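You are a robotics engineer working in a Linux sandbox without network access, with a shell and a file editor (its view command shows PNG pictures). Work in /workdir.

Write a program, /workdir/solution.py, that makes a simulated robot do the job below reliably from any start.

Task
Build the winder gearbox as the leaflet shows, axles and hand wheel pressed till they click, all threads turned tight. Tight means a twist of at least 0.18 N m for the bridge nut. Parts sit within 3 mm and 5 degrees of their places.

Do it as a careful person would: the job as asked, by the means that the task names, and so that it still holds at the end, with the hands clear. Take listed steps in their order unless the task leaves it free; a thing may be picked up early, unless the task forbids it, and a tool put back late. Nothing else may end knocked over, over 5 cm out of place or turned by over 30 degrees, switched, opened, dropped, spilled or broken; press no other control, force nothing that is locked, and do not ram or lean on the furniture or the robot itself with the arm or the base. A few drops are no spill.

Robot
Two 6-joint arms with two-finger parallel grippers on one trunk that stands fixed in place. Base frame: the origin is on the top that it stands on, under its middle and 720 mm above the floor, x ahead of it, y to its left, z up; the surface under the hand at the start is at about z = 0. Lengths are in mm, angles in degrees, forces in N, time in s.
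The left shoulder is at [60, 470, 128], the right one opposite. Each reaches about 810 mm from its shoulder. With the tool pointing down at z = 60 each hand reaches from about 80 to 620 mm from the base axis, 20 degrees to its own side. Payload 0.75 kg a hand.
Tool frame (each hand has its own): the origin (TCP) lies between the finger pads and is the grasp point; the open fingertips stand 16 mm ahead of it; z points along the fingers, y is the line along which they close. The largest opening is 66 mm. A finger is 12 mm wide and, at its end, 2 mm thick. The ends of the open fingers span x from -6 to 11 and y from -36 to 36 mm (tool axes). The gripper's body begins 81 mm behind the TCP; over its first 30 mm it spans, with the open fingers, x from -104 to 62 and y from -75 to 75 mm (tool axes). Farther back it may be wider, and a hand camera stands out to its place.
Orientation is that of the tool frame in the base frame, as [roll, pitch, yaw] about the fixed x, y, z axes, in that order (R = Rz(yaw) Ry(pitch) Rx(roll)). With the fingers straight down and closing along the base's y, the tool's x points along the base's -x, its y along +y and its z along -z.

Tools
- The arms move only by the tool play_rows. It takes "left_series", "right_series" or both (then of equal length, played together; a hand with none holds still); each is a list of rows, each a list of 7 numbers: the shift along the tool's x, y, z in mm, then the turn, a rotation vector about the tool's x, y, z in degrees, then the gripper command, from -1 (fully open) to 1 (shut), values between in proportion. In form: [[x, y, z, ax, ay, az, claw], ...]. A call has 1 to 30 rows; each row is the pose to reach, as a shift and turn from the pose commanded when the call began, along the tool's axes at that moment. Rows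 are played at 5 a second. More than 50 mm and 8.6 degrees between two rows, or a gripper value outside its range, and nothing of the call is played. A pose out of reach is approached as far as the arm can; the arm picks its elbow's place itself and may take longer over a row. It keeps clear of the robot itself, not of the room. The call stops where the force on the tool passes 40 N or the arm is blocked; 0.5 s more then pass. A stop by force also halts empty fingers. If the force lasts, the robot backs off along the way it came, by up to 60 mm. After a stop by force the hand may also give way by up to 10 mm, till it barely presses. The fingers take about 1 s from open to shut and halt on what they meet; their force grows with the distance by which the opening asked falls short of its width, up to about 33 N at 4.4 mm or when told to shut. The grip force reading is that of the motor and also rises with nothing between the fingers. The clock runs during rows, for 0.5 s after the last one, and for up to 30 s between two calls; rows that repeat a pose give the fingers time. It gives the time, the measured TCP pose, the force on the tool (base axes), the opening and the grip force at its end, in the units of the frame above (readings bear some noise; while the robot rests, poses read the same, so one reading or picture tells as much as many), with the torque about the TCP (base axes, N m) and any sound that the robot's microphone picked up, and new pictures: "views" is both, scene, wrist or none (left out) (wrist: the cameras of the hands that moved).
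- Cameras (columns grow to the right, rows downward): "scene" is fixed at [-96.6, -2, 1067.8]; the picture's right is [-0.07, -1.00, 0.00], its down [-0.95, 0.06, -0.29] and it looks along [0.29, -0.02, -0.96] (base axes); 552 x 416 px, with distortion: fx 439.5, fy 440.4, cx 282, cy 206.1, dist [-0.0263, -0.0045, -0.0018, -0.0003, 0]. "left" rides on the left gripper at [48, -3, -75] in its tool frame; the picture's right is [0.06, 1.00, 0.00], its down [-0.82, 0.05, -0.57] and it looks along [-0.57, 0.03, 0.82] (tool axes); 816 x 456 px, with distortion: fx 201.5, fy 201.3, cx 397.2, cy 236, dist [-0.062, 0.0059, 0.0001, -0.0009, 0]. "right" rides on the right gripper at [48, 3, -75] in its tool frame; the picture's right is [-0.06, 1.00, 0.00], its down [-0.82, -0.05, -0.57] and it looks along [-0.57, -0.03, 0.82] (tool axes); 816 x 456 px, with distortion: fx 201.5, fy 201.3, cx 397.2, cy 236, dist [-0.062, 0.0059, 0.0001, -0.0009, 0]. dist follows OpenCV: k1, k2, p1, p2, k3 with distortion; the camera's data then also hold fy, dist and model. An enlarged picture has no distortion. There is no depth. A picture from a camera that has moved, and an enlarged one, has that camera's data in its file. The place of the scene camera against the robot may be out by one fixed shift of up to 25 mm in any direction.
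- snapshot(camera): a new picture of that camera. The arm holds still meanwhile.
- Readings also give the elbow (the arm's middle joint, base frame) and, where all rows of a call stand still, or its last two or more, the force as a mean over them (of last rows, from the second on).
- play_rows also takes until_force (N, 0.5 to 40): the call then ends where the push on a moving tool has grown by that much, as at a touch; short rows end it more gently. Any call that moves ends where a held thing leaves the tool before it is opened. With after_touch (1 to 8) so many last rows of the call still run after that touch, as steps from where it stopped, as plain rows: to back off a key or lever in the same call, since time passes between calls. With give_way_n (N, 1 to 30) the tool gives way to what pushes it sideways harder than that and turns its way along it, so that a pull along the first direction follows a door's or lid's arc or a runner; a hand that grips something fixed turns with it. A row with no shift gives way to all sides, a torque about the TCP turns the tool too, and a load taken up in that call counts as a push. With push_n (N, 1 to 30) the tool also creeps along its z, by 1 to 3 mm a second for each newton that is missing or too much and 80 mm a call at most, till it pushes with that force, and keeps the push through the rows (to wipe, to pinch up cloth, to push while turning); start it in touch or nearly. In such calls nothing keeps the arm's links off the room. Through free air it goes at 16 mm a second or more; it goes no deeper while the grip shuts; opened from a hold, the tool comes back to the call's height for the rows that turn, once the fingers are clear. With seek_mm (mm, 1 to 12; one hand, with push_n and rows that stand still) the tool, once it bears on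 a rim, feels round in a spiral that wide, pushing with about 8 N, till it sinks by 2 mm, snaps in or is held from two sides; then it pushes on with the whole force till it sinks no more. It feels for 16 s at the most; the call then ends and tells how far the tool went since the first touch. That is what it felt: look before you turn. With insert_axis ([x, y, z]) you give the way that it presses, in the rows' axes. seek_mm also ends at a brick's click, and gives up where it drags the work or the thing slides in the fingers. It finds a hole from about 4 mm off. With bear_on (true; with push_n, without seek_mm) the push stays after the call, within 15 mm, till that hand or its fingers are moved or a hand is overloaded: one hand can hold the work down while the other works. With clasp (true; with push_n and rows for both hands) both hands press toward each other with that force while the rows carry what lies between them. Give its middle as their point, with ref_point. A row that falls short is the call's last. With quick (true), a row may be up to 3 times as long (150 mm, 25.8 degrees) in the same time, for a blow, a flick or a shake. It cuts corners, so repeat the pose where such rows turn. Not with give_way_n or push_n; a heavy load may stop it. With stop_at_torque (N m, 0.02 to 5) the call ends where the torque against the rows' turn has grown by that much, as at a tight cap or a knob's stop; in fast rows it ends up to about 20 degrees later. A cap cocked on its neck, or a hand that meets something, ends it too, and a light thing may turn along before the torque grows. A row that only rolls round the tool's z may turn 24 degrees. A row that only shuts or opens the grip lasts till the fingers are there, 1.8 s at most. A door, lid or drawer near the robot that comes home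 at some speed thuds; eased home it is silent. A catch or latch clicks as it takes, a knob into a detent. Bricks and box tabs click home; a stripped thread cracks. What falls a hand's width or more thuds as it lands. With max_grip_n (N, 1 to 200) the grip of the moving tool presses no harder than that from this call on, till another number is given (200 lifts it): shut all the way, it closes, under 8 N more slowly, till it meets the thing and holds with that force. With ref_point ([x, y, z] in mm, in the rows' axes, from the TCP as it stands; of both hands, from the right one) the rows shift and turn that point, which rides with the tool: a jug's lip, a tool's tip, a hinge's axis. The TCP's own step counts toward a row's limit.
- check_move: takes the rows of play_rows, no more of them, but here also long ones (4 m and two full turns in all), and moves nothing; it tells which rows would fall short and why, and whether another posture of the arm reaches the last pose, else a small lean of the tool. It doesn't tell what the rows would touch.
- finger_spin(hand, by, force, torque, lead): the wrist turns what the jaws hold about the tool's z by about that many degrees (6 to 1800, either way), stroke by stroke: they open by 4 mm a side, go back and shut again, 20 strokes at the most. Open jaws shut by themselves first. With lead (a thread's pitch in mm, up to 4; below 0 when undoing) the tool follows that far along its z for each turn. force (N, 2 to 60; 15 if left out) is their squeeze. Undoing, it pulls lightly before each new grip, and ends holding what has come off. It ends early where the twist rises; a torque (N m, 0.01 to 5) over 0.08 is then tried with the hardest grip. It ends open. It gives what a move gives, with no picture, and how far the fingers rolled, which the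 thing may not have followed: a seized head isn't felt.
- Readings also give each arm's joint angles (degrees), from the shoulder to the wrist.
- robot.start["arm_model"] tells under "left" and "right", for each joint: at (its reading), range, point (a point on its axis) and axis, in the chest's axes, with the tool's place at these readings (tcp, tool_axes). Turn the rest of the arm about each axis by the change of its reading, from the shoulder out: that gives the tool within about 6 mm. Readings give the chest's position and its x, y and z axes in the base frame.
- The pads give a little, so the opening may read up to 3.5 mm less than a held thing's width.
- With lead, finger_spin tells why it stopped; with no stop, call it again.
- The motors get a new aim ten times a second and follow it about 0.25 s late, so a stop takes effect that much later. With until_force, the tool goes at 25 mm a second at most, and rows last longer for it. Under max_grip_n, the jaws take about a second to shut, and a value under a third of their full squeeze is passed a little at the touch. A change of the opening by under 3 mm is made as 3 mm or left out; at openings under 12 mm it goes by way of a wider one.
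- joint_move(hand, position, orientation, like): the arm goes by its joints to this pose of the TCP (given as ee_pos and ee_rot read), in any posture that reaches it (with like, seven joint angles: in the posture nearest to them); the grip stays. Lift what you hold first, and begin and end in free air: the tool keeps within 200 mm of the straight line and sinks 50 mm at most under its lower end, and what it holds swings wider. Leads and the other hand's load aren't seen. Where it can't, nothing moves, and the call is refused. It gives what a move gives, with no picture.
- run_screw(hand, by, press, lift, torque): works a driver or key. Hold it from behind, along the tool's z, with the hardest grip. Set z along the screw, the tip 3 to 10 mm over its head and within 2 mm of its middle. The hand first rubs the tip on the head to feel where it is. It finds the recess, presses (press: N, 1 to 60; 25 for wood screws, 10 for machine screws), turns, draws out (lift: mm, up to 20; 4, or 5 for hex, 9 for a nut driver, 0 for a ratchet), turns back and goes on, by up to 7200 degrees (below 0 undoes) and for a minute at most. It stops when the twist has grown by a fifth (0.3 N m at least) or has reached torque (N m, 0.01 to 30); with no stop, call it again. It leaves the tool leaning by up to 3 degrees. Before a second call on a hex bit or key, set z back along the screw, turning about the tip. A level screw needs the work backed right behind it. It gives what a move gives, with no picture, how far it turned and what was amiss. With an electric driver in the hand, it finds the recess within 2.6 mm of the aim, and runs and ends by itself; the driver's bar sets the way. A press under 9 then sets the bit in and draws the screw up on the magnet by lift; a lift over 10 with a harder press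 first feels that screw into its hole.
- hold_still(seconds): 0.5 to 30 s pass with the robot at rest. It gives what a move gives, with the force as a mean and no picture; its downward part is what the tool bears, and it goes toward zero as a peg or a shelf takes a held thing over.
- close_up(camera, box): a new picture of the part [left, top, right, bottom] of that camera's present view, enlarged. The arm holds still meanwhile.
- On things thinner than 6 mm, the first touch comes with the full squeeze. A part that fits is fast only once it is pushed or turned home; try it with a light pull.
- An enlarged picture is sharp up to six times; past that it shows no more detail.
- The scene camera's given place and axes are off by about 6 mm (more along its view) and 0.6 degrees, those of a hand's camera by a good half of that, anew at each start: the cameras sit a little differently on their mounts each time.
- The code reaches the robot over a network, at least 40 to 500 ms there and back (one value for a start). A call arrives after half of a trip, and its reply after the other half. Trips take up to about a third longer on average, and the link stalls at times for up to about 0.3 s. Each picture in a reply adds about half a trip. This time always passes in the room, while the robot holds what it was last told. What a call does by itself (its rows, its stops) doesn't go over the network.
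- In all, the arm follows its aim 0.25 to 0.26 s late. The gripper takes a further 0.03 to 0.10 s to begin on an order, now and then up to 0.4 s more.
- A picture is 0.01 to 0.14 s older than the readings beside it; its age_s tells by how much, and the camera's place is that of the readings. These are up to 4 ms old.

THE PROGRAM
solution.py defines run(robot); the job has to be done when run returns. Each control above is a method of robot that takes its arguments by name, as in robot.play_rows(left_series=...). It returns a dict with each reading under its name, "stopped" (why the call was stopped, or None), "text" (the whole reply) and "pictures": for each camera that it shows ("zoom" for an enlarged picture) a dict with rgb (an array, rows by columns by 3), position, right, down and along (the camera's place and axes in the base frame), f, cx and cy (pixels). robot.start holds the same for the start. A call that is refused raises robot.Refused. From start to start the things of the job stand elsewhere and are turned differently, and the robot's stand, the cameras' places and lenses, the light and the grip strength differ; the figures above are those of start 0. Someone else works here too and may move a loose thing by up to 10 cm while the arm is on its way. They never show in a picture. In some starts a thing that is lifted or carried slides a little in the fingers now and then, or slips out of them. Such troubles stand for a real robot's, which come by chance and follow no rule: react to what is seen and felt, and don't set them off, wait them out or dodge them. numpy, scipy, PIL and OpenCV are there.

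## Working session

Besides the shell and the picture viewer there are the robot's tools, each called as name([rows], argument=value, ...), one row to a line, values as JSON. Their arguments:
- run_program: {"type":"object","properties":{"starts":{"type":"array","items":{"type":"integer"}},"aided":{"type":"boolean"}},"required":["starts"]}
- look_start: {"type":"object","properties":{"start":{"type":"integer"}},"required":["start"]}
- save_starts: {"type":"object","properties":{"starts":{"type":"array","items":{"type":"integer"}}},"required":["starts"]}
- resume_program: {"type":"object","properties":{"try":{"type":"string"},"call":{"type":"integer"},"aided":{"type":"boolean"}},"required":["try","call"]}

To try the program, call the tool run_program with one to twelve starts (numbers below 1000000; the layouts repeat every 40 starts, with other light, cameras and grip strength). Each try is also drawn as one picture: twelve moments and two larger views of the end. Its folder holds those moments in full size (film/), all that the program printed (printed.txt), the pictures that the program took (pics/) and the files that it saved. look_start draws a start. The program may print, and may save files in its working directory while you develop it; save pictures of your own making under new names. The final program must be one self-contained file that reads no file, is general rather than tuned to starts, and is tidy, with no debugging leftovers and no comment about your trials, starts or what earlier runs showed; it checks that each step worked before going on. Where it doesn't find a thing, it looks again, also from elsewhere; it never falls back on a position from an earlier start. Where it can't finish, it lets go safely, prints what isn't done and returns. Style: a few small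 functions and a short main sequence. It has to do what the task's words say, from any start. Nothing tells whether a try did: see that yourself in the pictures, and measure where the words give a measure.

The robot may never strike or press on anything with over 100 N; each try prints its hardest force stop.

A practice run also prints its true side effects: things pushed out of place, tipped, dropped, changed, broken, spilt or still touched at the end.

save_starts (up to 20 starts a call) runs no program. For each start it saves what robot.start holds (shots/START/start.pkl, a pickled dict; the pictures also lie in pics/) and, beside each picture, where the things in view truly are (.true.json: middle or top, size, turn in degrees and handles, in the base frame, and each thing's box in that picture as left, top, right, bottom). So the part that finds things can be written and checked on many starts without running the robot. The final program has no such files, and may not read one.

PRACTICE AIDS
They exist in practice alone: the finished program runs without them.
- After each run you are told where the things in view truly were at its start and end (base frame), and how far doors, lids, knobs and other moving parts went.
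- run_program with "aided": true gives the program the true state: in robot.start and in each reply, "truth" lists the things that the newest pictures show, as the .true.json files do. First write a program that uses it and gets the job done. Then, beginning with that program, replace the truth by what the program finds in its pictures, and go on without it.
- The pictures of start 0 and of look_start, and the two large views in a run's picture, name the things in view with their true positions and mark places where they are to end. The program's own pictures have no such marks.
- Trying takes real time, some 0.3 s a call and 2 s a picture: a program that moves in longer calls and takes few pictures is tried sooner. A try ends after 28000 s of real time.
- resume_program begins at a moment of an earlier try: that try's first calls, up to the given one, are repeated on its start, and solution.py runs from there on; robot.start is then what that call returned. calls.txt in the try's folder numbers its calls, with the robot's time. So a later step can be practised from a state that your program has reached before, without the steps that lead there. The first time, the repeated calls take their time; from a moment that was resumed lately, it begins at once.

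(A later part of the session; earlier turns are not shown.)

View /workdir/tmp/a.png

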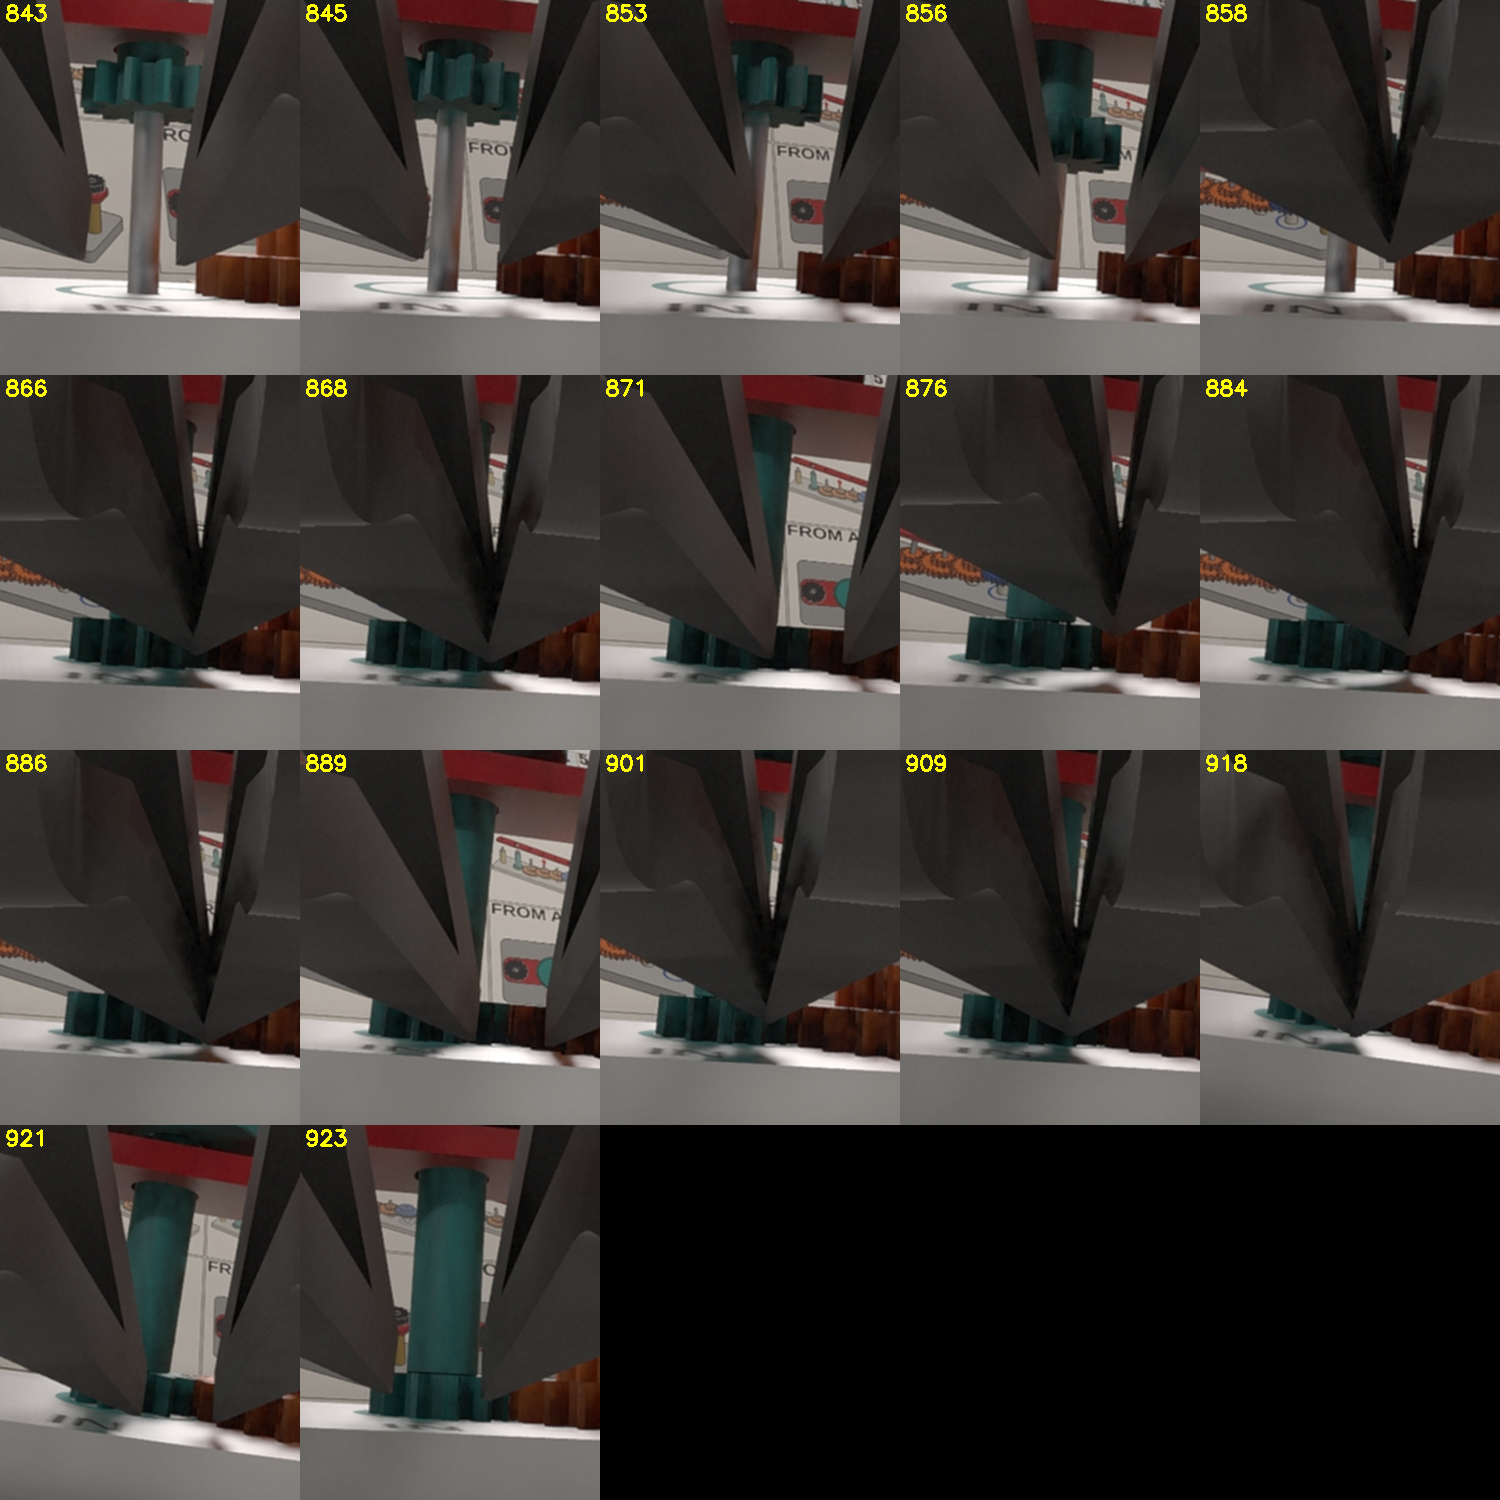

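```bash
cd /workdir && ls && wc -l src/* && cat src/a_math.py src/d_arm.py
```

```text
old
pics
runs
shots
solution.py
src
start0
tmp
  118 src/a_math.py
  167 src/b_shapes.py
  153 src/c_vision.py
  225 src/d_arm.py
   78 src/dev.py
   86 src/e_cal.py
  112 src/f_plan.py
  204 src/g_find.py
  465 src/h_job.py
    6 src/x_exp.py
 1614 total
import re
from collections import namedtuple
from itertools import product

import cv2
import numpy as np
from numpy.linalg import inv, norm
from scipy.ndimage import gaussian_filter1d
from scipy.optimize import least_squares
from scipy.spatial.transform import Rotation

UP = np.array([0.0, 0.0, 1.0])

# ---------------------------------------------------------------- poses (mm, degrees)


def pose(place=(0, 0, 0), turn=(0, 0, 0)):
    """A 4 x 4 pose from a place and a rotation vector."""
    T = np.eye(4)
    T[:3, :3] = cv2.Rodrigues(np.radians(np.array(turn, float)))[0]
    T[:3, 3] = place
    return T


def shift(x, y, z):
    return pose((x, y, z))


def spin(axis, angle):
    return pose(turn=np.eye(3)[axis] * angle)


def twist(x):
    return pose(x[:3], x[3:6])


def untwist(T):
    return np.r_[T[:3, 3], Rotation.from_matrix(T[:3, :3]).as_rotvec(degrees=True)]


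def carry(T, points):
    return np.asarray(points, float) @ T[:3, :3].T + T[:3, 3]


def unit(v):
    return v / (norm(v, axis=-1, keepdims=True) + 1e-12)


def heading(v):
    return np.degrees(np.arctan2(v[1], v[0]))


def wrap(angle):
    return (angle + 180) % 360 - 180


def downward(place, yaw, lean=0):
    """Fingers down, the camera on the side `yaw`; `lean` tips the fingers away from it."""
    return pose(place, (0, 0, yaw)) @ spin(0, 180) @ spin(1, -lean)


# ---------------------------------------------------------------- arm geometry

SHOULDER = np.array([60.0, 470.0, 128.0])
UPPER_ARM, FOREARM, HAND = np.hypot(300, 60), 300.0, 199.7
CRANK = np.degrees(np.arctan2(60, 300))
STIFFNESS = np.array([0.75, 4.4, 4.0, 0.18, 0.65, 0.18])  # N m per degree
FRICTION = np.array([0.35, 0.65, 0.6, 0.2, 0.2, 0.35])  # degrees that a joint trails its aim
WAIST_JOINT, SHOULDER_JOINT, WRIST = 0, 1, np.array([0, 0, 0, 1, 1, 1])
MOUNT = {1: twist([47.6, -2.9, -74.1, -28.07, -26.45, 83.63]),
         -1: twist([48.0, 3.05, -74.7, -26.86, -28.53, 90.21])}


def links(q, side):
    """The frames after each joint: waist, shoulder, elbow, forearm roll, wrist pitch, tool roll."""
    frames = [pose(SHOULDER * [1, side, 1], (0, 0, q[0]))]
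    for step in (spin(1, q[1]), pose((60, 0, 300), (0, q[2] - 90, 0)),
                 pose((FOREARM, 0, 0), (q[3], 0, 0)), spin(1, q[4]),
                 spin(1, 90) @ pose((0, 0, HAND), (0, 0, q[5]))):
        frames.append(frames[-1] @ step)
    return frames


def tool_at(q, side):
    return links(q, side)[-1]


def wrist_of(T, side):
    return T[:3, 3] - HAND * T[:3, 2] - SHOULDER * [1, side, 1]


def joints_for(T, side):
    wrist = wrist_of(T, side)
    span = norm(wrist)

    def corner(a, b, c):
        return np.degrees(np.arccos(np.clip((a * a + b * b - c * c) / (2 * a * b), -1, 1)))

    waist = heading(wrist)
    shoulder = heading((wrist[2], norm(wrist[:2]))) - corner(UPPER_ARM, span, FOREARM) - CRANK
    elbow = 180 - corner(UPPER_ARM, FOREARM, span) + CRANK
    rest = inv(spin(2, waist) @ spin(1, shoulder + elbow - 90)) @ T @ spin(1, -90)
    return np.r_[waist, shoulder, elbow, Rotation.from_matrix(rest[:3, :3]).as_euler("XYX", degrees=True)]


def sag(q):
    """How far each motor's aim must lead its joint to bear the arm's weight."""
    waist, *_, tool = links(q, 1)
    out, across = tool[:3, 2] @ waist[:3, :2]
    upper, fore = np.sin(np.radians(q[1] + CRANK)), np.sin(np.radians(q[1] + q[2]))
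    return np.array([0, -0.45 * upper - 0.9 * fore - 0.3 * out, -0.63 * fore - 0.2 * out,
                     0.6 * across, -0.25 * out, 0])


def levers(q, side, point):
    """Which way and how far this point moves for a degree of each joint."""
    return np.radians([np.cross(frame[:3, axis], point - frame[:3, 3])
                       for frame, axis in zip(links(q, side), (2, 1, 1, 0, 1, 2))])


# ---------------------------------------------------------------- one arm


class Trouble(Exception):
    """A step went wrong."""


class Arm:
    """Moves in true poses: `fault` holds the offsets of its joints and of its hand."""

    def __init__(self, robot, side, readings):
        self.robot, self.side, self.readings = robot, side, readings
        self.name = "left" if side > 0 else "right"
        self.fault, self.mount = np.zeros(12), MOUNT[side]
        self.astray, self.fingers_seen = True, False
        self.opening, self.command, self.lag = 66.0, None, np.zeros(3)
        self.clicks, self.pops, self.snapped = 0, 0, False

    def call(self, control, **arguments):
        try:
            reply = getattr(self.robot, control)(**arguments)
        except self.robot.Refused as refusal:
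            raise Trouble(refusal) from None
        self.readings.update(reply)
        for sound in re.findall("snap|pop", " ".join(re.findall("^heard.*", reply["text"], re.MULTILINE))):
            self.snapped = sound == "snap"
            self.clicks += 1 if self.snapped else -1
            self.pops += not self.snapped
        return reply

    def reading(self, key):
        return self.readings[f"{self.name}_{key}"]

    @property
    def q(self):
        turn = Rotation.from_euler("xyz", self.reading("ee_rot"), degrees=True).as_rotvec(degrees=True)
        return joints_for(pose(self.reading("ee_pos"), turn), self.side)

    @property
    def T(self):
        return self.tool(self.q, self.fault)

    @property
    def width(self):
        return self.reading("gripper_width")

    @property
    def repose(self):
        """The aims under which the arm stays where it is and pushes on nothing."""
        return self.q + sag(self.q)

    def tool(self, q, fault):
        return tool_at(q + fault[:6], self.side) @ twist(fault[6:])

    def levers(self, point):
        return levers(self.q + self.fault[:6], self.side, point)

    def aim(self, T):
        q = joints_for(T @ inv(twist(self.fault[6:])), self.side) - self.fault[:6]
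        return q + sag(q)

    def jump(self, q):
        """Goes to these joint aims by the robot's own planner, which also makes the command known."""
        T = tool_at(q, self.side)
        self.call("joint_move", hand=self.name, position=T[:3, 3].tolist(), like=self.reading("joint angles"),
                  orientation=Rotation.from_matrix(T[:3, :3]).as_euler("xyz", degrees=True).tolist())
        self.command, self.astray = q, False

    def play(self, keys, **options):
        """Plays joint aims, one a row, with more rows between those that lie too far apart."""
        aims = []
        for a, b in zip([self.command, *keys], keys):
            step = untwist(inv(tool_at(a, self.side)) @ tool_at(b, self.side))
            rows = max(norm(step[:3]) / 45, norm(step[3:]) / 8) if any(a[:5] != b[:5]) else 0
            aims += list(np.linspace(a, b, int(rows) + 2)[1:])
        for first in range(0, len(aims), 30):
            origin, batch = inv(tool_at(self.command, self.side)), aims[first:first + 30]
            rows = [[*untwist(origin @ tool_at(q, self.side)).tolist(), 1 - self.opening / 33] for q in batch]
            reply = self.call("play_rows", **{self.name + "_series": rows}, views="none", **options)
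            self.command = batch[-1]
            if reply["stopped"] or "out of reach" in reply["text"]:
                self.command, self.astray = self.q + (0 if reply["stopped"] else sag(self.q)), True
                raise Trouble(reply["stopped"] or f"the {self.name} arm does not reach")

    def travel(self, T, rest=2):
        """Goes through free air, swinging round the shoulder, the wrist the way its joints allow."""
        if self.astray:
            self.jump(self.repose)
        start, end, axis = self.command, self.aim(T), SHOULDER * [1, self.side, 0]
        a, b = (tool_at(q, self.side)[:3, 3] - axis for q in (start, end))
        ends = np.array([(np.radians(heading(p)), norm(p[:2]), p[2]) for p in (a, b)])
        turn = abs(end - start)
        count = int(max(norm(np.diff(ends, axis=0) * (ends[:, 1].max(), 1, 1)) / 35, turn.max() / 5,
                        turn[[0, 3, 5]].sum() / 7)) + 1
        aims = []
        for share in np.arange(1, count + 1) / count:
            angle, radius, z = ends[0] + (ends[1] - ends[0]) * share
            step = tool_at(start + (end - start) * share, self.side)
            step[:3, 3] = axis + (min(radius * np.cos(angle), max(a[0], b[0], 220)), radius * np.sin(angle), z)
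            aims.append(joints_for(step, self.side))
        self.play(aims + [end] * rest)

    def glide(self, T, step=10, rest=2, **options):
        """Goes in a straight line from where the tool is, leading each joint by its friction."""
        origin = self.T
        way = untwist(inv(origin) @ T)
        count = int(max(norm(way[:3]) / step, norm(way[3:]) / 5)) + 1
        aims = np.array([self.aim(origin @ twist(way * i / count)) for i in range(count + 1)])
        aims = list(aims[1:] + FRICTION * np.clip((aims[1:] - aims[0]) / 0.15, -1, 1))
        self.play(aims + aims[-1:] * rest, **options)

    def lower(self, T, step=5, rest=1):
        """Glides down through free air and learns how far the fingertips trail."""
        self.glide(pose(-self.lag) @ T, step, rest)
        off = carry(self.T, TIP) - carry(T, TIP)
        self.lag = np.clip(self.lag + off * (0.5, 0.5, 0.7), (-2, -2, -5), (2, 2, 5))

    def centre(self, point, target, within, joint=SHOULDER_JOINT):
        """Aims a point of the tool at the target by the wrist alone; returns the turn of `joint` that is left to reach it.

        The joints stick and slip, so the fewer of them move, the truer is the way."""
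        aims = np.where(WRIST, self.command, self.repose)
        for _ in range(8):
            place = carry(self.T, point)
            ways = self.levers(place)[[joint, 3, 4]]
            rest, *turns = np.linalg.solve(ways.T, target - place)
            off = np.abs(turns) * norm(ways[1:], axis=1)
            P('  centre', off * np.sign(turns))
            if norm(off) < within:
                break
            aims = aims + np.r_[0, 0, 0, (turns + 0.1 * np.sign(turns)) * (off > within / 2), 0]
            self.play([aims] * 2)
        return rest

    def dip(self, point, target, depth, joint=SHOULDER_JOINT):
        """Moves a point of the tool so far past the target by one joint alone."""
        turn = self.centre(point, target, 0.6, joint) + depth / norm(self.levers(target)[joint])
        leads = np.sign(turn) * np.r_[0, np.linspace(0.4, FRICTION[joint] + abs(turn), 7)]
        self.play([self.repose + lead * np.eye(6)[joint] for lead in leads])

    def rise(self, z, rest=0):
        """Lifts the fingertips straight up to this height."""
        self.glide(pose(UP * max(15, z - carry(self.T, TIP)[2])) @ self.T, 15, rest)

    def bear(self, base, point, shoulder, friction):
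        """Joint aims that go with this aim of the shoulder, and the force with which they bear down on a point.

        The other joints are led from `base` by just what they would yield, so that they drag nothing aside."""
        per_newton = np.degrees(self.levers(point)) @ UP / -1000 / STIFFNESS
        force = max(0, (shoulder - friction - self.repose[1]) / per_newton[1])
        aims = base + force * per_newton
        aims[1] = shoulder
        return aims, force

    def click(self, point, most):
        """Bears down ever harder till it snaps; returns False if nothing was there to bear on."""
        force, base, floor = 0, self.repose, carry(self.T, TIP)[2] - 8
        shoulder = max(self.command[1], base[1] + FRICTION[1])
        while not self.snapped and force < most and self.reading("ft_force")[2] < 33:
            if carry(self.T, TIP)[2] < floor:
                return False
            shoulder += 0.35
            aims, force = self.bear(base, point, shoulder, FRICTION[1])
            q0 = self.q
            self.play([aims] * 3)
            P('  bear', force, self.q - q0, self.reading('ft_force'), self.reading('moment'), carry(self.T, TIP) - point)
        P('click', self.snapped, force, self.reading('ft_force'), carry(self.T, TIP) - point)
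        return True

    def ease(self, point):
        """Takes the load off the way it came, and lifts by the shoulder alone."""
        start, end = self.command[1] - 2 * FRICTION[1], self.repose[1] - FRICTION[1] - 1
        q0 = self.q
        self.play([self.bear(self.repose, point, shoulder, -FRICTION[1])[0] for shoulder in np.linspace(start, end, 8)])
        P('  ease', self.q - q0, self.reading('ft_force'), carry(self.T, TIP) - point)

    def push(self, force, point):
        """Bears down on a point harder by this force, each joint led by just what it yields."""
        lead = np.degrees(self.levers(point)) @ UP * -force / 1000 / STIFFNESS
        self.play([self.command + lead * share for share in (0.5, 1, 1, 1)])

    def roll(self, angle, step, **options):
        """Turns the last joint alone to this angle; returns whether no torque stopped it."""
        angles = np.linspace(self.command[5], angle, int(abs(angle - self.command[5]) / step) + 2)[1:]
        try:
            self.play([np.r_[self.command[:5], a] for a in angles], **options)
        except Trouble as stop:
            if "torque" not in str(stop):
                raise
            return False
        return True

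    def grip(self, opening, **options):
        rows = 2 + int(abs(self.width - opening) / 12)
        self.opening = opening
        self.play([self.command] * rows, **options)

    def look(self, points=None):
        """An enlarged picture that takes in these points, or all that lies below the hand."""
        T, size = self.T @ self.mount, np.array([816, 456])
        uv = np.array([(198, 5), (596, 223)])
        if points is not None:
            p = carry(inv(T), points)
            xy = np.clip(p[:, :2] / np.maximum(p[:, 2:], 1), -2, 2)
            uv = xy * (1 + BARREL * np.minimum((xy ** 2).sum(1, keepdims=True), 3)) * FOCAL + CENTRE
        half = size / 2 * np.clip(((np.ptp(uv, axis=0) + 10) / size).max(), 1 / 6, 0.8)
        middle = np.clip((uv.min(0) + uv.max(0)) / 2, half, size - half)
        box = [int(round(edge)) for edge in (*(middle - half), *(middle + half))]
        picture = self.call("close_up", camera=self.name, box=box)["pictures"]["zoom"]
        return View(picture, T, Thing("fingers", self.T, shape=Fingers(self.width)))

    def find_fingers(self):
        """Learns how the camera sits on its mount from where it sees the fingers."""
        edges = moved(self.T, Fingers(self.width).edges(None))
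        view = self.look(carry(self.T, TIP + [(x, y, 0) for x in (-25, 25) for y in (-60, 60)]))
        moves = np.array([move + UP * z for move in grid(9, 1) for z in np.arange(-15, 16, 1.5)]) @ self.T[:3, :3].T
        best = pose(moves[match(view, edges, moves, 0.7).argmax()])
        found, share = fit(view, best @ self.T @ pose(TIP), moved(best, edges), np.repeat([5, 0.2], 3), (1.5, 1, 0.7))
        if share > 0.6:
            self.mount, self.fingers_seen = pose(TIP) @ inv(found) @ self.T @ self.mount, True


FOCAL, CENTRE, BARREL = 201.5, (397.2, 236), -0.062
```

```bash
cd /workdir && cat src/h_job.py
```

```text
# ---------------------------------------------------------------- the bench

Step = namedtuple("Step", "name x z entry")  # a seat on the bed, and the height at which the part meets its pin
LEAFLET = [*(Step("axle", i * PITCH, AXLE_FOOT, BED_TOP) for i in range(-2, 3)),
           Step("short spacer", 0, 16, 70), Step("medium spacer", PITCH, 16, 70), Step("long spacer", 2 * PITCH, 16, 70),
           Step("input gear", -2 * PITCH, 16, 70), Step("double gear", -PITCH, 16, 70), Step("double gear", 0, 25, 70),
           Step("double gear", PITCH, 34, 70), Step("output gear", 2 * PITCH, 43, 70),
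           Step("pillar", -STUD_X, 16, 78), Step("pillar", STUD_X, 16, 78), Step("bridge", 0, 64, 78),
           Step("nut", -STUD_X, 70, 78), Step("nut", STUD_X, 70, 78), Step("hand wheel", -2 * PITCH, 75, 83)]


class Bench:
    """The two arms and all that is known to stand on the table."""

    def __init__(self, robot):
        readings = dict(robot.start)
        self.arms = [Arm(robot, side, readings) for side in (1, -1)]
        self.bed, self.rack = Thing("bed", NOWHERE), Thing("rack", NOWHERE)
        self.backdrop, self.rests, self.tours, self.calibrated = 340, [], 0, False
        self.last, self.loose, self.slack_nuts = LEAFLET[0], 0, 0
        self.things = [self.bed, self.rack, *(Thing("stud", shift(x, 0, BED_TOP), self.bed) for x in (-STUD_X, STUD_X)),
                       *(Thing("axle", shift(38 * i, 0, AXLE_FOOT), self.rack) for i in range(-2, 3)),
                       *(Thing(step.name, NOWHERE) for step in LEAFLET if step.name != "axle")]

    def others(self, part):
        return [thing for thing in self.things if thing is not part]

    def family(self, part):
        """The part and what rides on it, but for what may turn its teeth any way."""
        return [part] + [thing for thing in self.things if thing.base is part and not thing.shape.toothed]

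    def is_free(self, place):
        return all(thing.gap(place + UP) > 5 for thing in self.things)

    def held(self, arm):
        return next((thing for thing in self.things if thing.base is arm), None)

    def open_steps(self):
        """What is left to do, in order; the farthest axle hole comes first, so that the nearer ones can pass axles on."""
        steps = [step for step in LEAFLET if all(thing.step != step for thing in self.things)]
        axles = sorted((step for step in steps if step.name == "axle"),
                       key=lambda step: -norm(carry(self.bed.T, (step.x, 0, 0)) - SHOULDER))
        return axles + steps[len(axles):]

    def unclicked(self):
        fits = [thing for thing in self.things if thing.step and thing.name in ("axle", "hand wheel")]
        return fits if sum(arm.clicks for arm in self.arms) + self.loose < len(fits) else []

    def make_way(self, arm):
        """Parks the other arm; a stop of either arm shifts the commands of both, so both are sent afresh."""
        for other in self.arms:
            parking = downward((250, 470 * other.side, 230), 180)
            if other is not arm and norm((other.T - parking)[:3, 3]) > 40:
                other.travel(parking, rest=0)
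                for each in self.arms:
                    each.astray = True

    def tour(self):
        """Pictures of the whole table top, taken from other places each time."""
        aside = (0, 0, 30, -25)[self.tours % 4]
        self.tours += 1
        for arm in [arm for arm in self.arms if not self.held(arm)]:
            self.make_way(arm)
            arm.opening = 66
            for x, y in ((320, 120), (125, 100), (135, 260), (320, 300), (300, 500)):
                arm.travel(downward((x, (y + aside) * arm.side, 270), 180 + aside), rest=4)
                yield arm.look()


# ---------------------------------------------------------------- handling


def holds(arm, part):
    return abs(arm.width + 1.5 - GRIPS[part.name].width) < 2.7


def approach(move, part, height):
    """The hand's pose with the fingertips so high above the part's foot."""
    yaw = move.pick_yaw
    if part.name == "bridge":
        yaw += wrap(2 * (heading(part.T[:3, 0]) - yaw)) / 2
    return hand_at(part.place + UP * height, yaw, move.lean) @ shift(TIP[0] * (part.name == "nut"), 0, 0)


def hover(bench, move, part):
    bench.make_way(move.arm)
    move.arm.opening = GRIPS[part.name].width + 12
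    move.arm.travel(approach(move, part, CLEAR + 5 - part.place[2]), rest=4)


def pick(bench, move, part):
    arm, grip = move.arm, GRIPS[part.name]
    hover(bench, move, part)
    for reach, height, step in ((12, part.shape.height + 8, 20), (3, grip.height, 8)):
        if not locate(bench, arm, part, reach):
            raise Trouble(f"the {part.name} is not where it was")
        arm.lower(approach(move, part, height), step, rest=4 if reach > 3 else 2)
    arm.grip(0)
    held = inv(arm.T) @ part.T
    P('gripped', arm.width, carry(inv(held), TIP))
    if not holds(arm, part):
        raise Trouble(f"the fingers missed the {part.name}")
    held[1, 3] -= carry(held, UP * grip.height)[1]
    part.origin, part.base, part.at, part.step = part.T, arm, held, None
    part.place_yaw, part.lean = move.place_yaw, move.lean
    arm.glide(pose(UP * 20) @ arm.T, rest=0)
    arm.glide(pose(UP * max(0, CLEAR - part.place[2])) @ arm.T, step=30, rest=0)


def let_go(arm, part, base, T):
    arm.glide(arm.T, rest=0)
    arm.grip(arm.width + 12, max_grip_n=200)
    part.base = base
    part.T = T
    arm.rise(CLEAR + 15, rest=3)


def turned_to_place(part, place):
    """The pose that the held part gets at this place when the hand turns as planned."""
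    return pose(place, (0, 0, heading((downward(place, part.place_yaw, part.lean) @ part.at)[:3, 0])))


def set_down(bench, part, T):
    """Stands the held part on the table."""
    arm = part.base
    arm.travel(pose(UP * CLEAR) @ T @ inv(part.at), rest=0)
    arm.glide(pose(UP * 18) @ T @ inv(part.at), step=25, rest=4)
    see_held(arm.look(part.cage(8)), part)
    arm.lower(pose(UP * 5) @ T @ inv(part.at))
    arm.glide(pose(-UP - arm.lag) @ T @ inv(part.at), step=3)
    let_go(arm, part, None, T)


FEELERS = (0, 0), (0, 0), (1.3, 0), (-1.3, 0), (0, 1.3), (0, -1.3), (2.5, 0), (-2.5, 0), (3.7, 0), (-3.7, 0)


class Fitting:
    """A held part on its way to its seat on the bed."""

    def __init__(self, bench, part, step):
        self.bench, self.arm, self.part, self.step = bench, part.base, part, step
        self.arm.snapped = False

    @property
    def seat(self):
        """The part's pose on the bed: turned as the hand was planned to stand, and so that its teeth mesh."""
        bed, place = self.bench.bed.T, (self.step.x, 0, self.step.z)
        yaw = heading((inv(bed) @ turned_to_place(self.part, carry(bed, place)))[:3, 0]) * (self.part.name != "bridge")
        for gear in self.bench.things if "gear" in self.part.name else ():
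            if gear.step and gear.shape.toothed and abs(gear.step.x + PITCH - self.step.x) < 1:
                yaw -= wrap(24 * yaw + 12 * heading(gear.at[:3, 0]) + 180) / 24
        return pose(place, (0, 0, yaw))

    @property
    def height(self):
        return carry(inv(self.bench.bed.T), self.part.place)[2]

    @property
    def clicked(self):
        return self.part.name == "axle" and self.arm.snapped

    @property
    def entered(self):
        return self.clicked or self.height < self.step.entry - (1.2 if self.part.name == "nut" else 3.5)

    def hand(self, z, turn=0):
        return self.bench.bed.T @ shift(0, 0, z - self.step.z) @ self.seat @ spin(2, turn) @ inv(self.part.at)

    def come_over(self):
        self.bench.make_way(self.arm)
        self.arm.travel(self.hand(max(CLEAR, self.step.entry + 34)), rest=0)

    def line_up(self, above):
        """Holds the part over its seat and looks at both in one picture."""
        arm, part, bed = self.arm, self.part, self.bench.bed
        arm.glide(self.hand(self.step.entry + above), step=12, rest=4)
        if part.name == "input gear":
            arm.grip(0, max_grip_n=3)
        if not holds(arm, part):
            raise Trouble(f"the {part.name} has slipped")
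        view = arm.look(np.vstack([part.cage(6), carry(bed.T, grid(42, 84) + (self.step.x, 0, BED_TOP))]))
        see_held(view, part)
        see_bed(self.bench, view)

    def touch(self, aside):
        """Lowers the part onto its pin or hole, so far off the middle."""
        point, entry = self.part.at[:3, 3], self.step.entry
        self.arm.lower(self.hand(entry + 5) @ shift(*aside, 0), rest=2)
        self.arm.dip(point, carry(self.hand(entry) @ shift(*aside, 0), point), 7)

    def gauge(self):
        """The part rests at the entry's height, which tells how far off it sits along the camera's line of sight."""
        sight = self.part.place - carry(self.arm.T, self.arm.mount[:3, 3])
        tip('gauge', self)
        self.part.T = pose(sight * (self.step.entry - self.height) / sight[2]) @ self.part.T
        self.arm.glide(self.hand(self.step.entry + 14), rest=0)

    def coax(self):
        """Works a part that has caught on the bevel further in."""
        arm = self.arm
        for force in (0, 0, 12, 0) if self.part.name != "input gear" else (0,):
            if self.entered:
                break
            if force:
                arm.glide(arm.T, rest=0)
                arm.push(force, self.part.place)
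            else:
                arm.glide(pose(-UP * (3 + max(0, arm.lag[2]))) @ arm.T, step=2)
            tip('coax', self)

    def enter(self):
        """Starts the part on its pin or in its hole, feeling round if it does not go at once."""
        part = self.part
        for aside in FEELERS:
            self.line_up(30 if part.name == "axle" else 18)
            if part.name == "nut":
                self.touch((0, 4.5))
                self.gauge()
            self.touch(aside)
            tip('enter', self)
            self.coax()
            if part.name == "input gear":
                see_held(self.arm.look(part.cage(12)), part)
            if self.entered:
                return
            if self.height > self.step.entry + 2:
                self.gauge()
        raise Trouble(f"the {part.name} does not go on")

    def drop(self):
        """Lets the part fall the last bit onto its pin, which a push aside would spring out of the bed."""
        arm, entry = self.arm, self.step.entry
        self.line_up(18)
        self.line_up(7)
        for _ in range(8):
            if not 2 < self.height - entry < 5:
                arm.glide(pose(UP * np.clip(entry + 3.5 - self.height, -2, 2)) @ arm.T, step=1)
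            point = self.part.at[:3, 3]
            arm.centre(point, carry(self.hand(self.height), point), 0.35)
            tip('drop', self)
            if self.height - entry < 6 and norm(carry(inv(self.bench.bed.T @ self.seat), self.part.place)[:2]) < 0.4:
                break
        arm.grip(arm.width + 5)

    def sink(self):
        """Lowers the part to its seat; a gear that lands on its neighbour's teeth is lifted and turned a little."""
        for turn, depth in ((0, 1), (5, 1), (-5, 1), (0, 5), (7.5, 5)):
            if turn and self.part.shape.toothed:
                self.arm.glide(self.hand(self.height + 3, turn), step=2, rest=1)
            self.arm.glide(self.hand(self.step.z - depth, turn * self.part.shape.toothed), step=8)
            tip('down' if (turn, depth) == (0, 1) else int(turn), self)
            if self.clicked or self.height < self.step.z + 4:
                return
        raise Trouble(f"the {self.part.name} does not go down")

    def release(self):
        let_go(self.arm, self.part, self.bench.bed, self.bench.bed.T @ self.seat)


THREAD = 2170  # degrees that a nut turns from the top of its stud down to the bridge
TIGHT = 0.27  # N m, with a margin for the reading's noise


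def wrench(arm, drag):
    """Leans on the turn degree by degree; returns whether the twist outgrew the wrist's own drag by enough."""
    for _ in range(15):
        arm.roll(arm.command[5] + 1, 2)
        if arm.reading("moment")[2] > drag + TIGHT:
            return True
    return False


def tighten(arm, nut):
    """Runs the held nut down its stud, stroke by stroke; returns whether it came tight."""
    start, turned, drag = arm.T, 0, [0.15]
    lowering = max(0, carry(inv(nut.T), carry(start, TIP))[2] - 5)
    arm.play([np.r_[arm.aim(pose(-2 * UP) @ start)[:5], arm.command[5]]])
    for _ in range(12):
        begun = arm.q[5]
        try:
            if arm.roll(150, 10.1 if turned < THREAD - 320 else 2.5, stop_at_torque=0.15):
                drag.append(arm.reading("moment")[2])
            elif turned + arm.q[5] - begun > THREAD - 600 and wrench(arm, np.median(drag)):
                P('tight', turned + arm.q[5] - begun, arm.reading('moment')[2], np.array(drag), carry(inv(start), arm.T[:3, 3]))
                return True
        except Trouble as trouble:
            print("Taking the nut afresh:", trouble)
        turned += arm.q[5] - begun
        P('turned', turned, carry(inv(start), arm.T[:3, 3]), arm.reading('ft_force'), arm.reading('moment')[2])
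        grasp = pose(-UP * (lowering + min(turned, THREAD) / 360)) @ start
        arm.grip(38)
        if arm.astray:
            arm.rise(CLEAR + 15)
            arm.travel(pose(UP * 20) @ grasp)
            arm.lower(grasp)
        arm.play([np.r_[arm.aim(pose(-2 * UP) @ grasp)[:5], arm.command[5]]])
        arm.roll(-150, 22)
        arm.grip(0)
        if not holds(arm, nut):
            break
    return False


def press(bench, part):
    """Presses on a part's top with the shut fingertips; returns whether it is home and has stayed so.

    The hand wheel is met with one edge, right on its middle, or the gear under it would pry its axle loose."""
    wheel = part.name == "hand wheel"
    lean, point = (3, TIP + (4, 0, 0)) if wheel else (0, TIP)

    def top(above=0):
        return carry(part.T, UP * (part.shape.height + above))

    def hand(above, aside=0):
        return downward(top(above) + aside, yaw, lean) @ pose(-point)

    _, yaw, arm = min(((*stance(bench, arm, top(), Grip(0, 0), lean, ALL_ROUND, part), arm) for arm in bench.arms), key=first)
    P('press', part.name, part.at[0, 3], arm.name, yaw)
    bench.make_way(arm)
    arm.opening, arm.snapped, pops = 0, False, arm.pops
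    arm.travel(hand(35), rest=4)
    view = arm.look(carry(bench.bed.T, grid(42, 84) + (part.at[0, 3], 0, 40)))
    see_bed(bench, view)
    leaning = np.zeros(3) if wheel else see_top(bench, view, part)[1]
    P('leaning', leaning)
    arm.lower(hand(20, leaning))
    arm.lower(hand(5, leaning), rest=2)
    arm.dip(point, top(1.5) + leaning, 0)
    if norm(leaning) > 2 and arm.click(top(), 3) and not arm.snapped:
        arm.centre(point, top(1), 1)
    met = arm.click(top(), 36 if wheel else 26)
    P('pushed', (carry(arm.T, point) - top()) @ arm.T[:3, :3])
    arm.ease(top())
    arm.rise(CLEAR + 15)
    return met and arm.pops == pops


# ---------------------------------------------------------------- the job


def fetch(bench, step):
    """Takes up a part for this step; what is out of one hand's reach is passed on by way of a stop."""
    for straight in (False, True):
        goal = bench.bed.T @ shift(step.x, 0, step.z)
        parts = [t for t in bench.things if t.name == step.name and not t.step and t.place[2] > NOWHERE[2, 3] / 2]
        if not parts:
            raise Trouble(f"the {step.name} is not to be seen")
        part = min(parts, key=lambda part: best_move(bench, part, part.T, goal, LEANS).cost)
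        move = next_move(bench, part, goal, straight)
        P('move', part.name, part.place, move.cost, move.arm.name, move[2:5], move.goal is goal)
        pick(bench, move, part)
        if move.goal is goal:
            return part
        if part.name == "axle":
            fitting = Fitting(bench, part, LEAFLET[round(carry(inv(bench.bed.T), move.goal[:3, 3])[0] / PITCH) + 2])
            fitting.come_over()
            fitting.enter()
            fitting.release()
            part.step = fitting.step if fitting.clicked else None
        else:
            set_down(bench, part, turned_to_place(part, move.goal[:3, 3]))
    raise Trouble(f"the {step.name} is out of reach")


def install(bench, step):
    part = next(filter(None, map(bench.held, bench.arms)), None) or fetch(bench, step)
    arm, fitting = part.base, Fitting(bench, part, step)
    checkpoint(bench, 'held')
    try:
        fitting.come_over()
        if part.name == "hand wheel":
            fitting.drop()
        else:
            fitting.enter()
        if part.name not in ("input gear", "nut", "hand wheel") and not fitting.clicked:
            fitting.sink()
        if part.name == "axle":
            arm.click(part.place, 19)
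    except Trouble as trouble:
        P('SLIP?', trouble, arm.width)
        fell_on = not holds(arm, part) and norm((part.place - carry(bench.bed.T, (step.x, 0, 0)))[:2]) < 10
        if not (fell_on or fitting.clicked):
            raise
    try:
        if part.name == "nut":
            bench.slack_nuts += 1
            bench.slack_nuts -= tighten(arm, part)
    finally:
        part.step, bench.last = step, step
        fitting.release()
    see_seated(bench, arm, part)


def click_home(bench):
    """Presses what may have come loose, nearest to the last work first, till every fit has clicked and stayed so."""
    covered = any(thing.name == "input gear" and thing.step for thing in bench.things)
    parts = [part for part in bench.unclicked() if not (covered and part.step == LEAFLET[0])]
    for part in sorted(parts, key=lambda part: (abs(part.step.x - bench.last.x), part.name == "axle")):
        for _ in range(4):
            if not bench.unclicked() or press(bench, part):
                break
    if bench.unclicked():
        P('TROUBLE loose')
        bench.loose += 1


def clear_hands(bench):
    """Lifts both hands out of the work and notes what they have lost."""
    for arm in bench.arms:
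        part = bench.held(arm)
        if part and not holds(arm, part):
            part.lose()
        if not bench.held(arm):
            arm.grip(min(66, arm.width + 12), max_grip_n=200)
        if carry(arm.T, TIP)[2] < CLEAR + 60:
            arm.rise(CLEAR + 60)


def build(bench):
    while bench.unclicked() or bench.open_steps():
        checkpoint(bench, 'click' if bench.unclicked() else bench.open_steps()[0])
        if bench.unclicked() and not any(map(bench.held, bench.arms)):
            click_home(bench)
        else:
            install(bench, bench.open_steps()[0])


def work(bench):
    """Builds; after a setback it looks the table over and goes on."""
    for _ in range(LIMIT):
        try:
            if not bench.calibrated:
                calibrate(bench)
            survey(bench)
            build(bench)
            return
        except Trouble as trouble:
            print("Setback:", trouble)
            P('TROUBLE', trouble)
            clear_hands(bench)


def withdraw(bench):
    """Puts back what is still held and parks both hands."""
    clear_hands(bench)
    for part in filter(None, map(bench.held, bench.arms)):
        set_down(bench, part, part.origin)
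    bench.make_way(None)


def main(bench):
    for stage in (work, withdraw):
        try:
            stage(bench)
        except Trouble as trouble:
            print("Stopped:", trouble)
    undone = [f"fitting the {step.name}" for step in bench.open_steps()]
    if bench.loose or bench.unclicked():
        undone.append("clicking every axle and the hand wheel home")
    if bench.slack_nuts:
        undone.append("turning both nuts tight")
    print("Not done: " + ", ".join(undone) if undone else "The gearbox is built.")
    P('DONE' if not undone else 'TROUBLE undone %s' % undone[:2])
```

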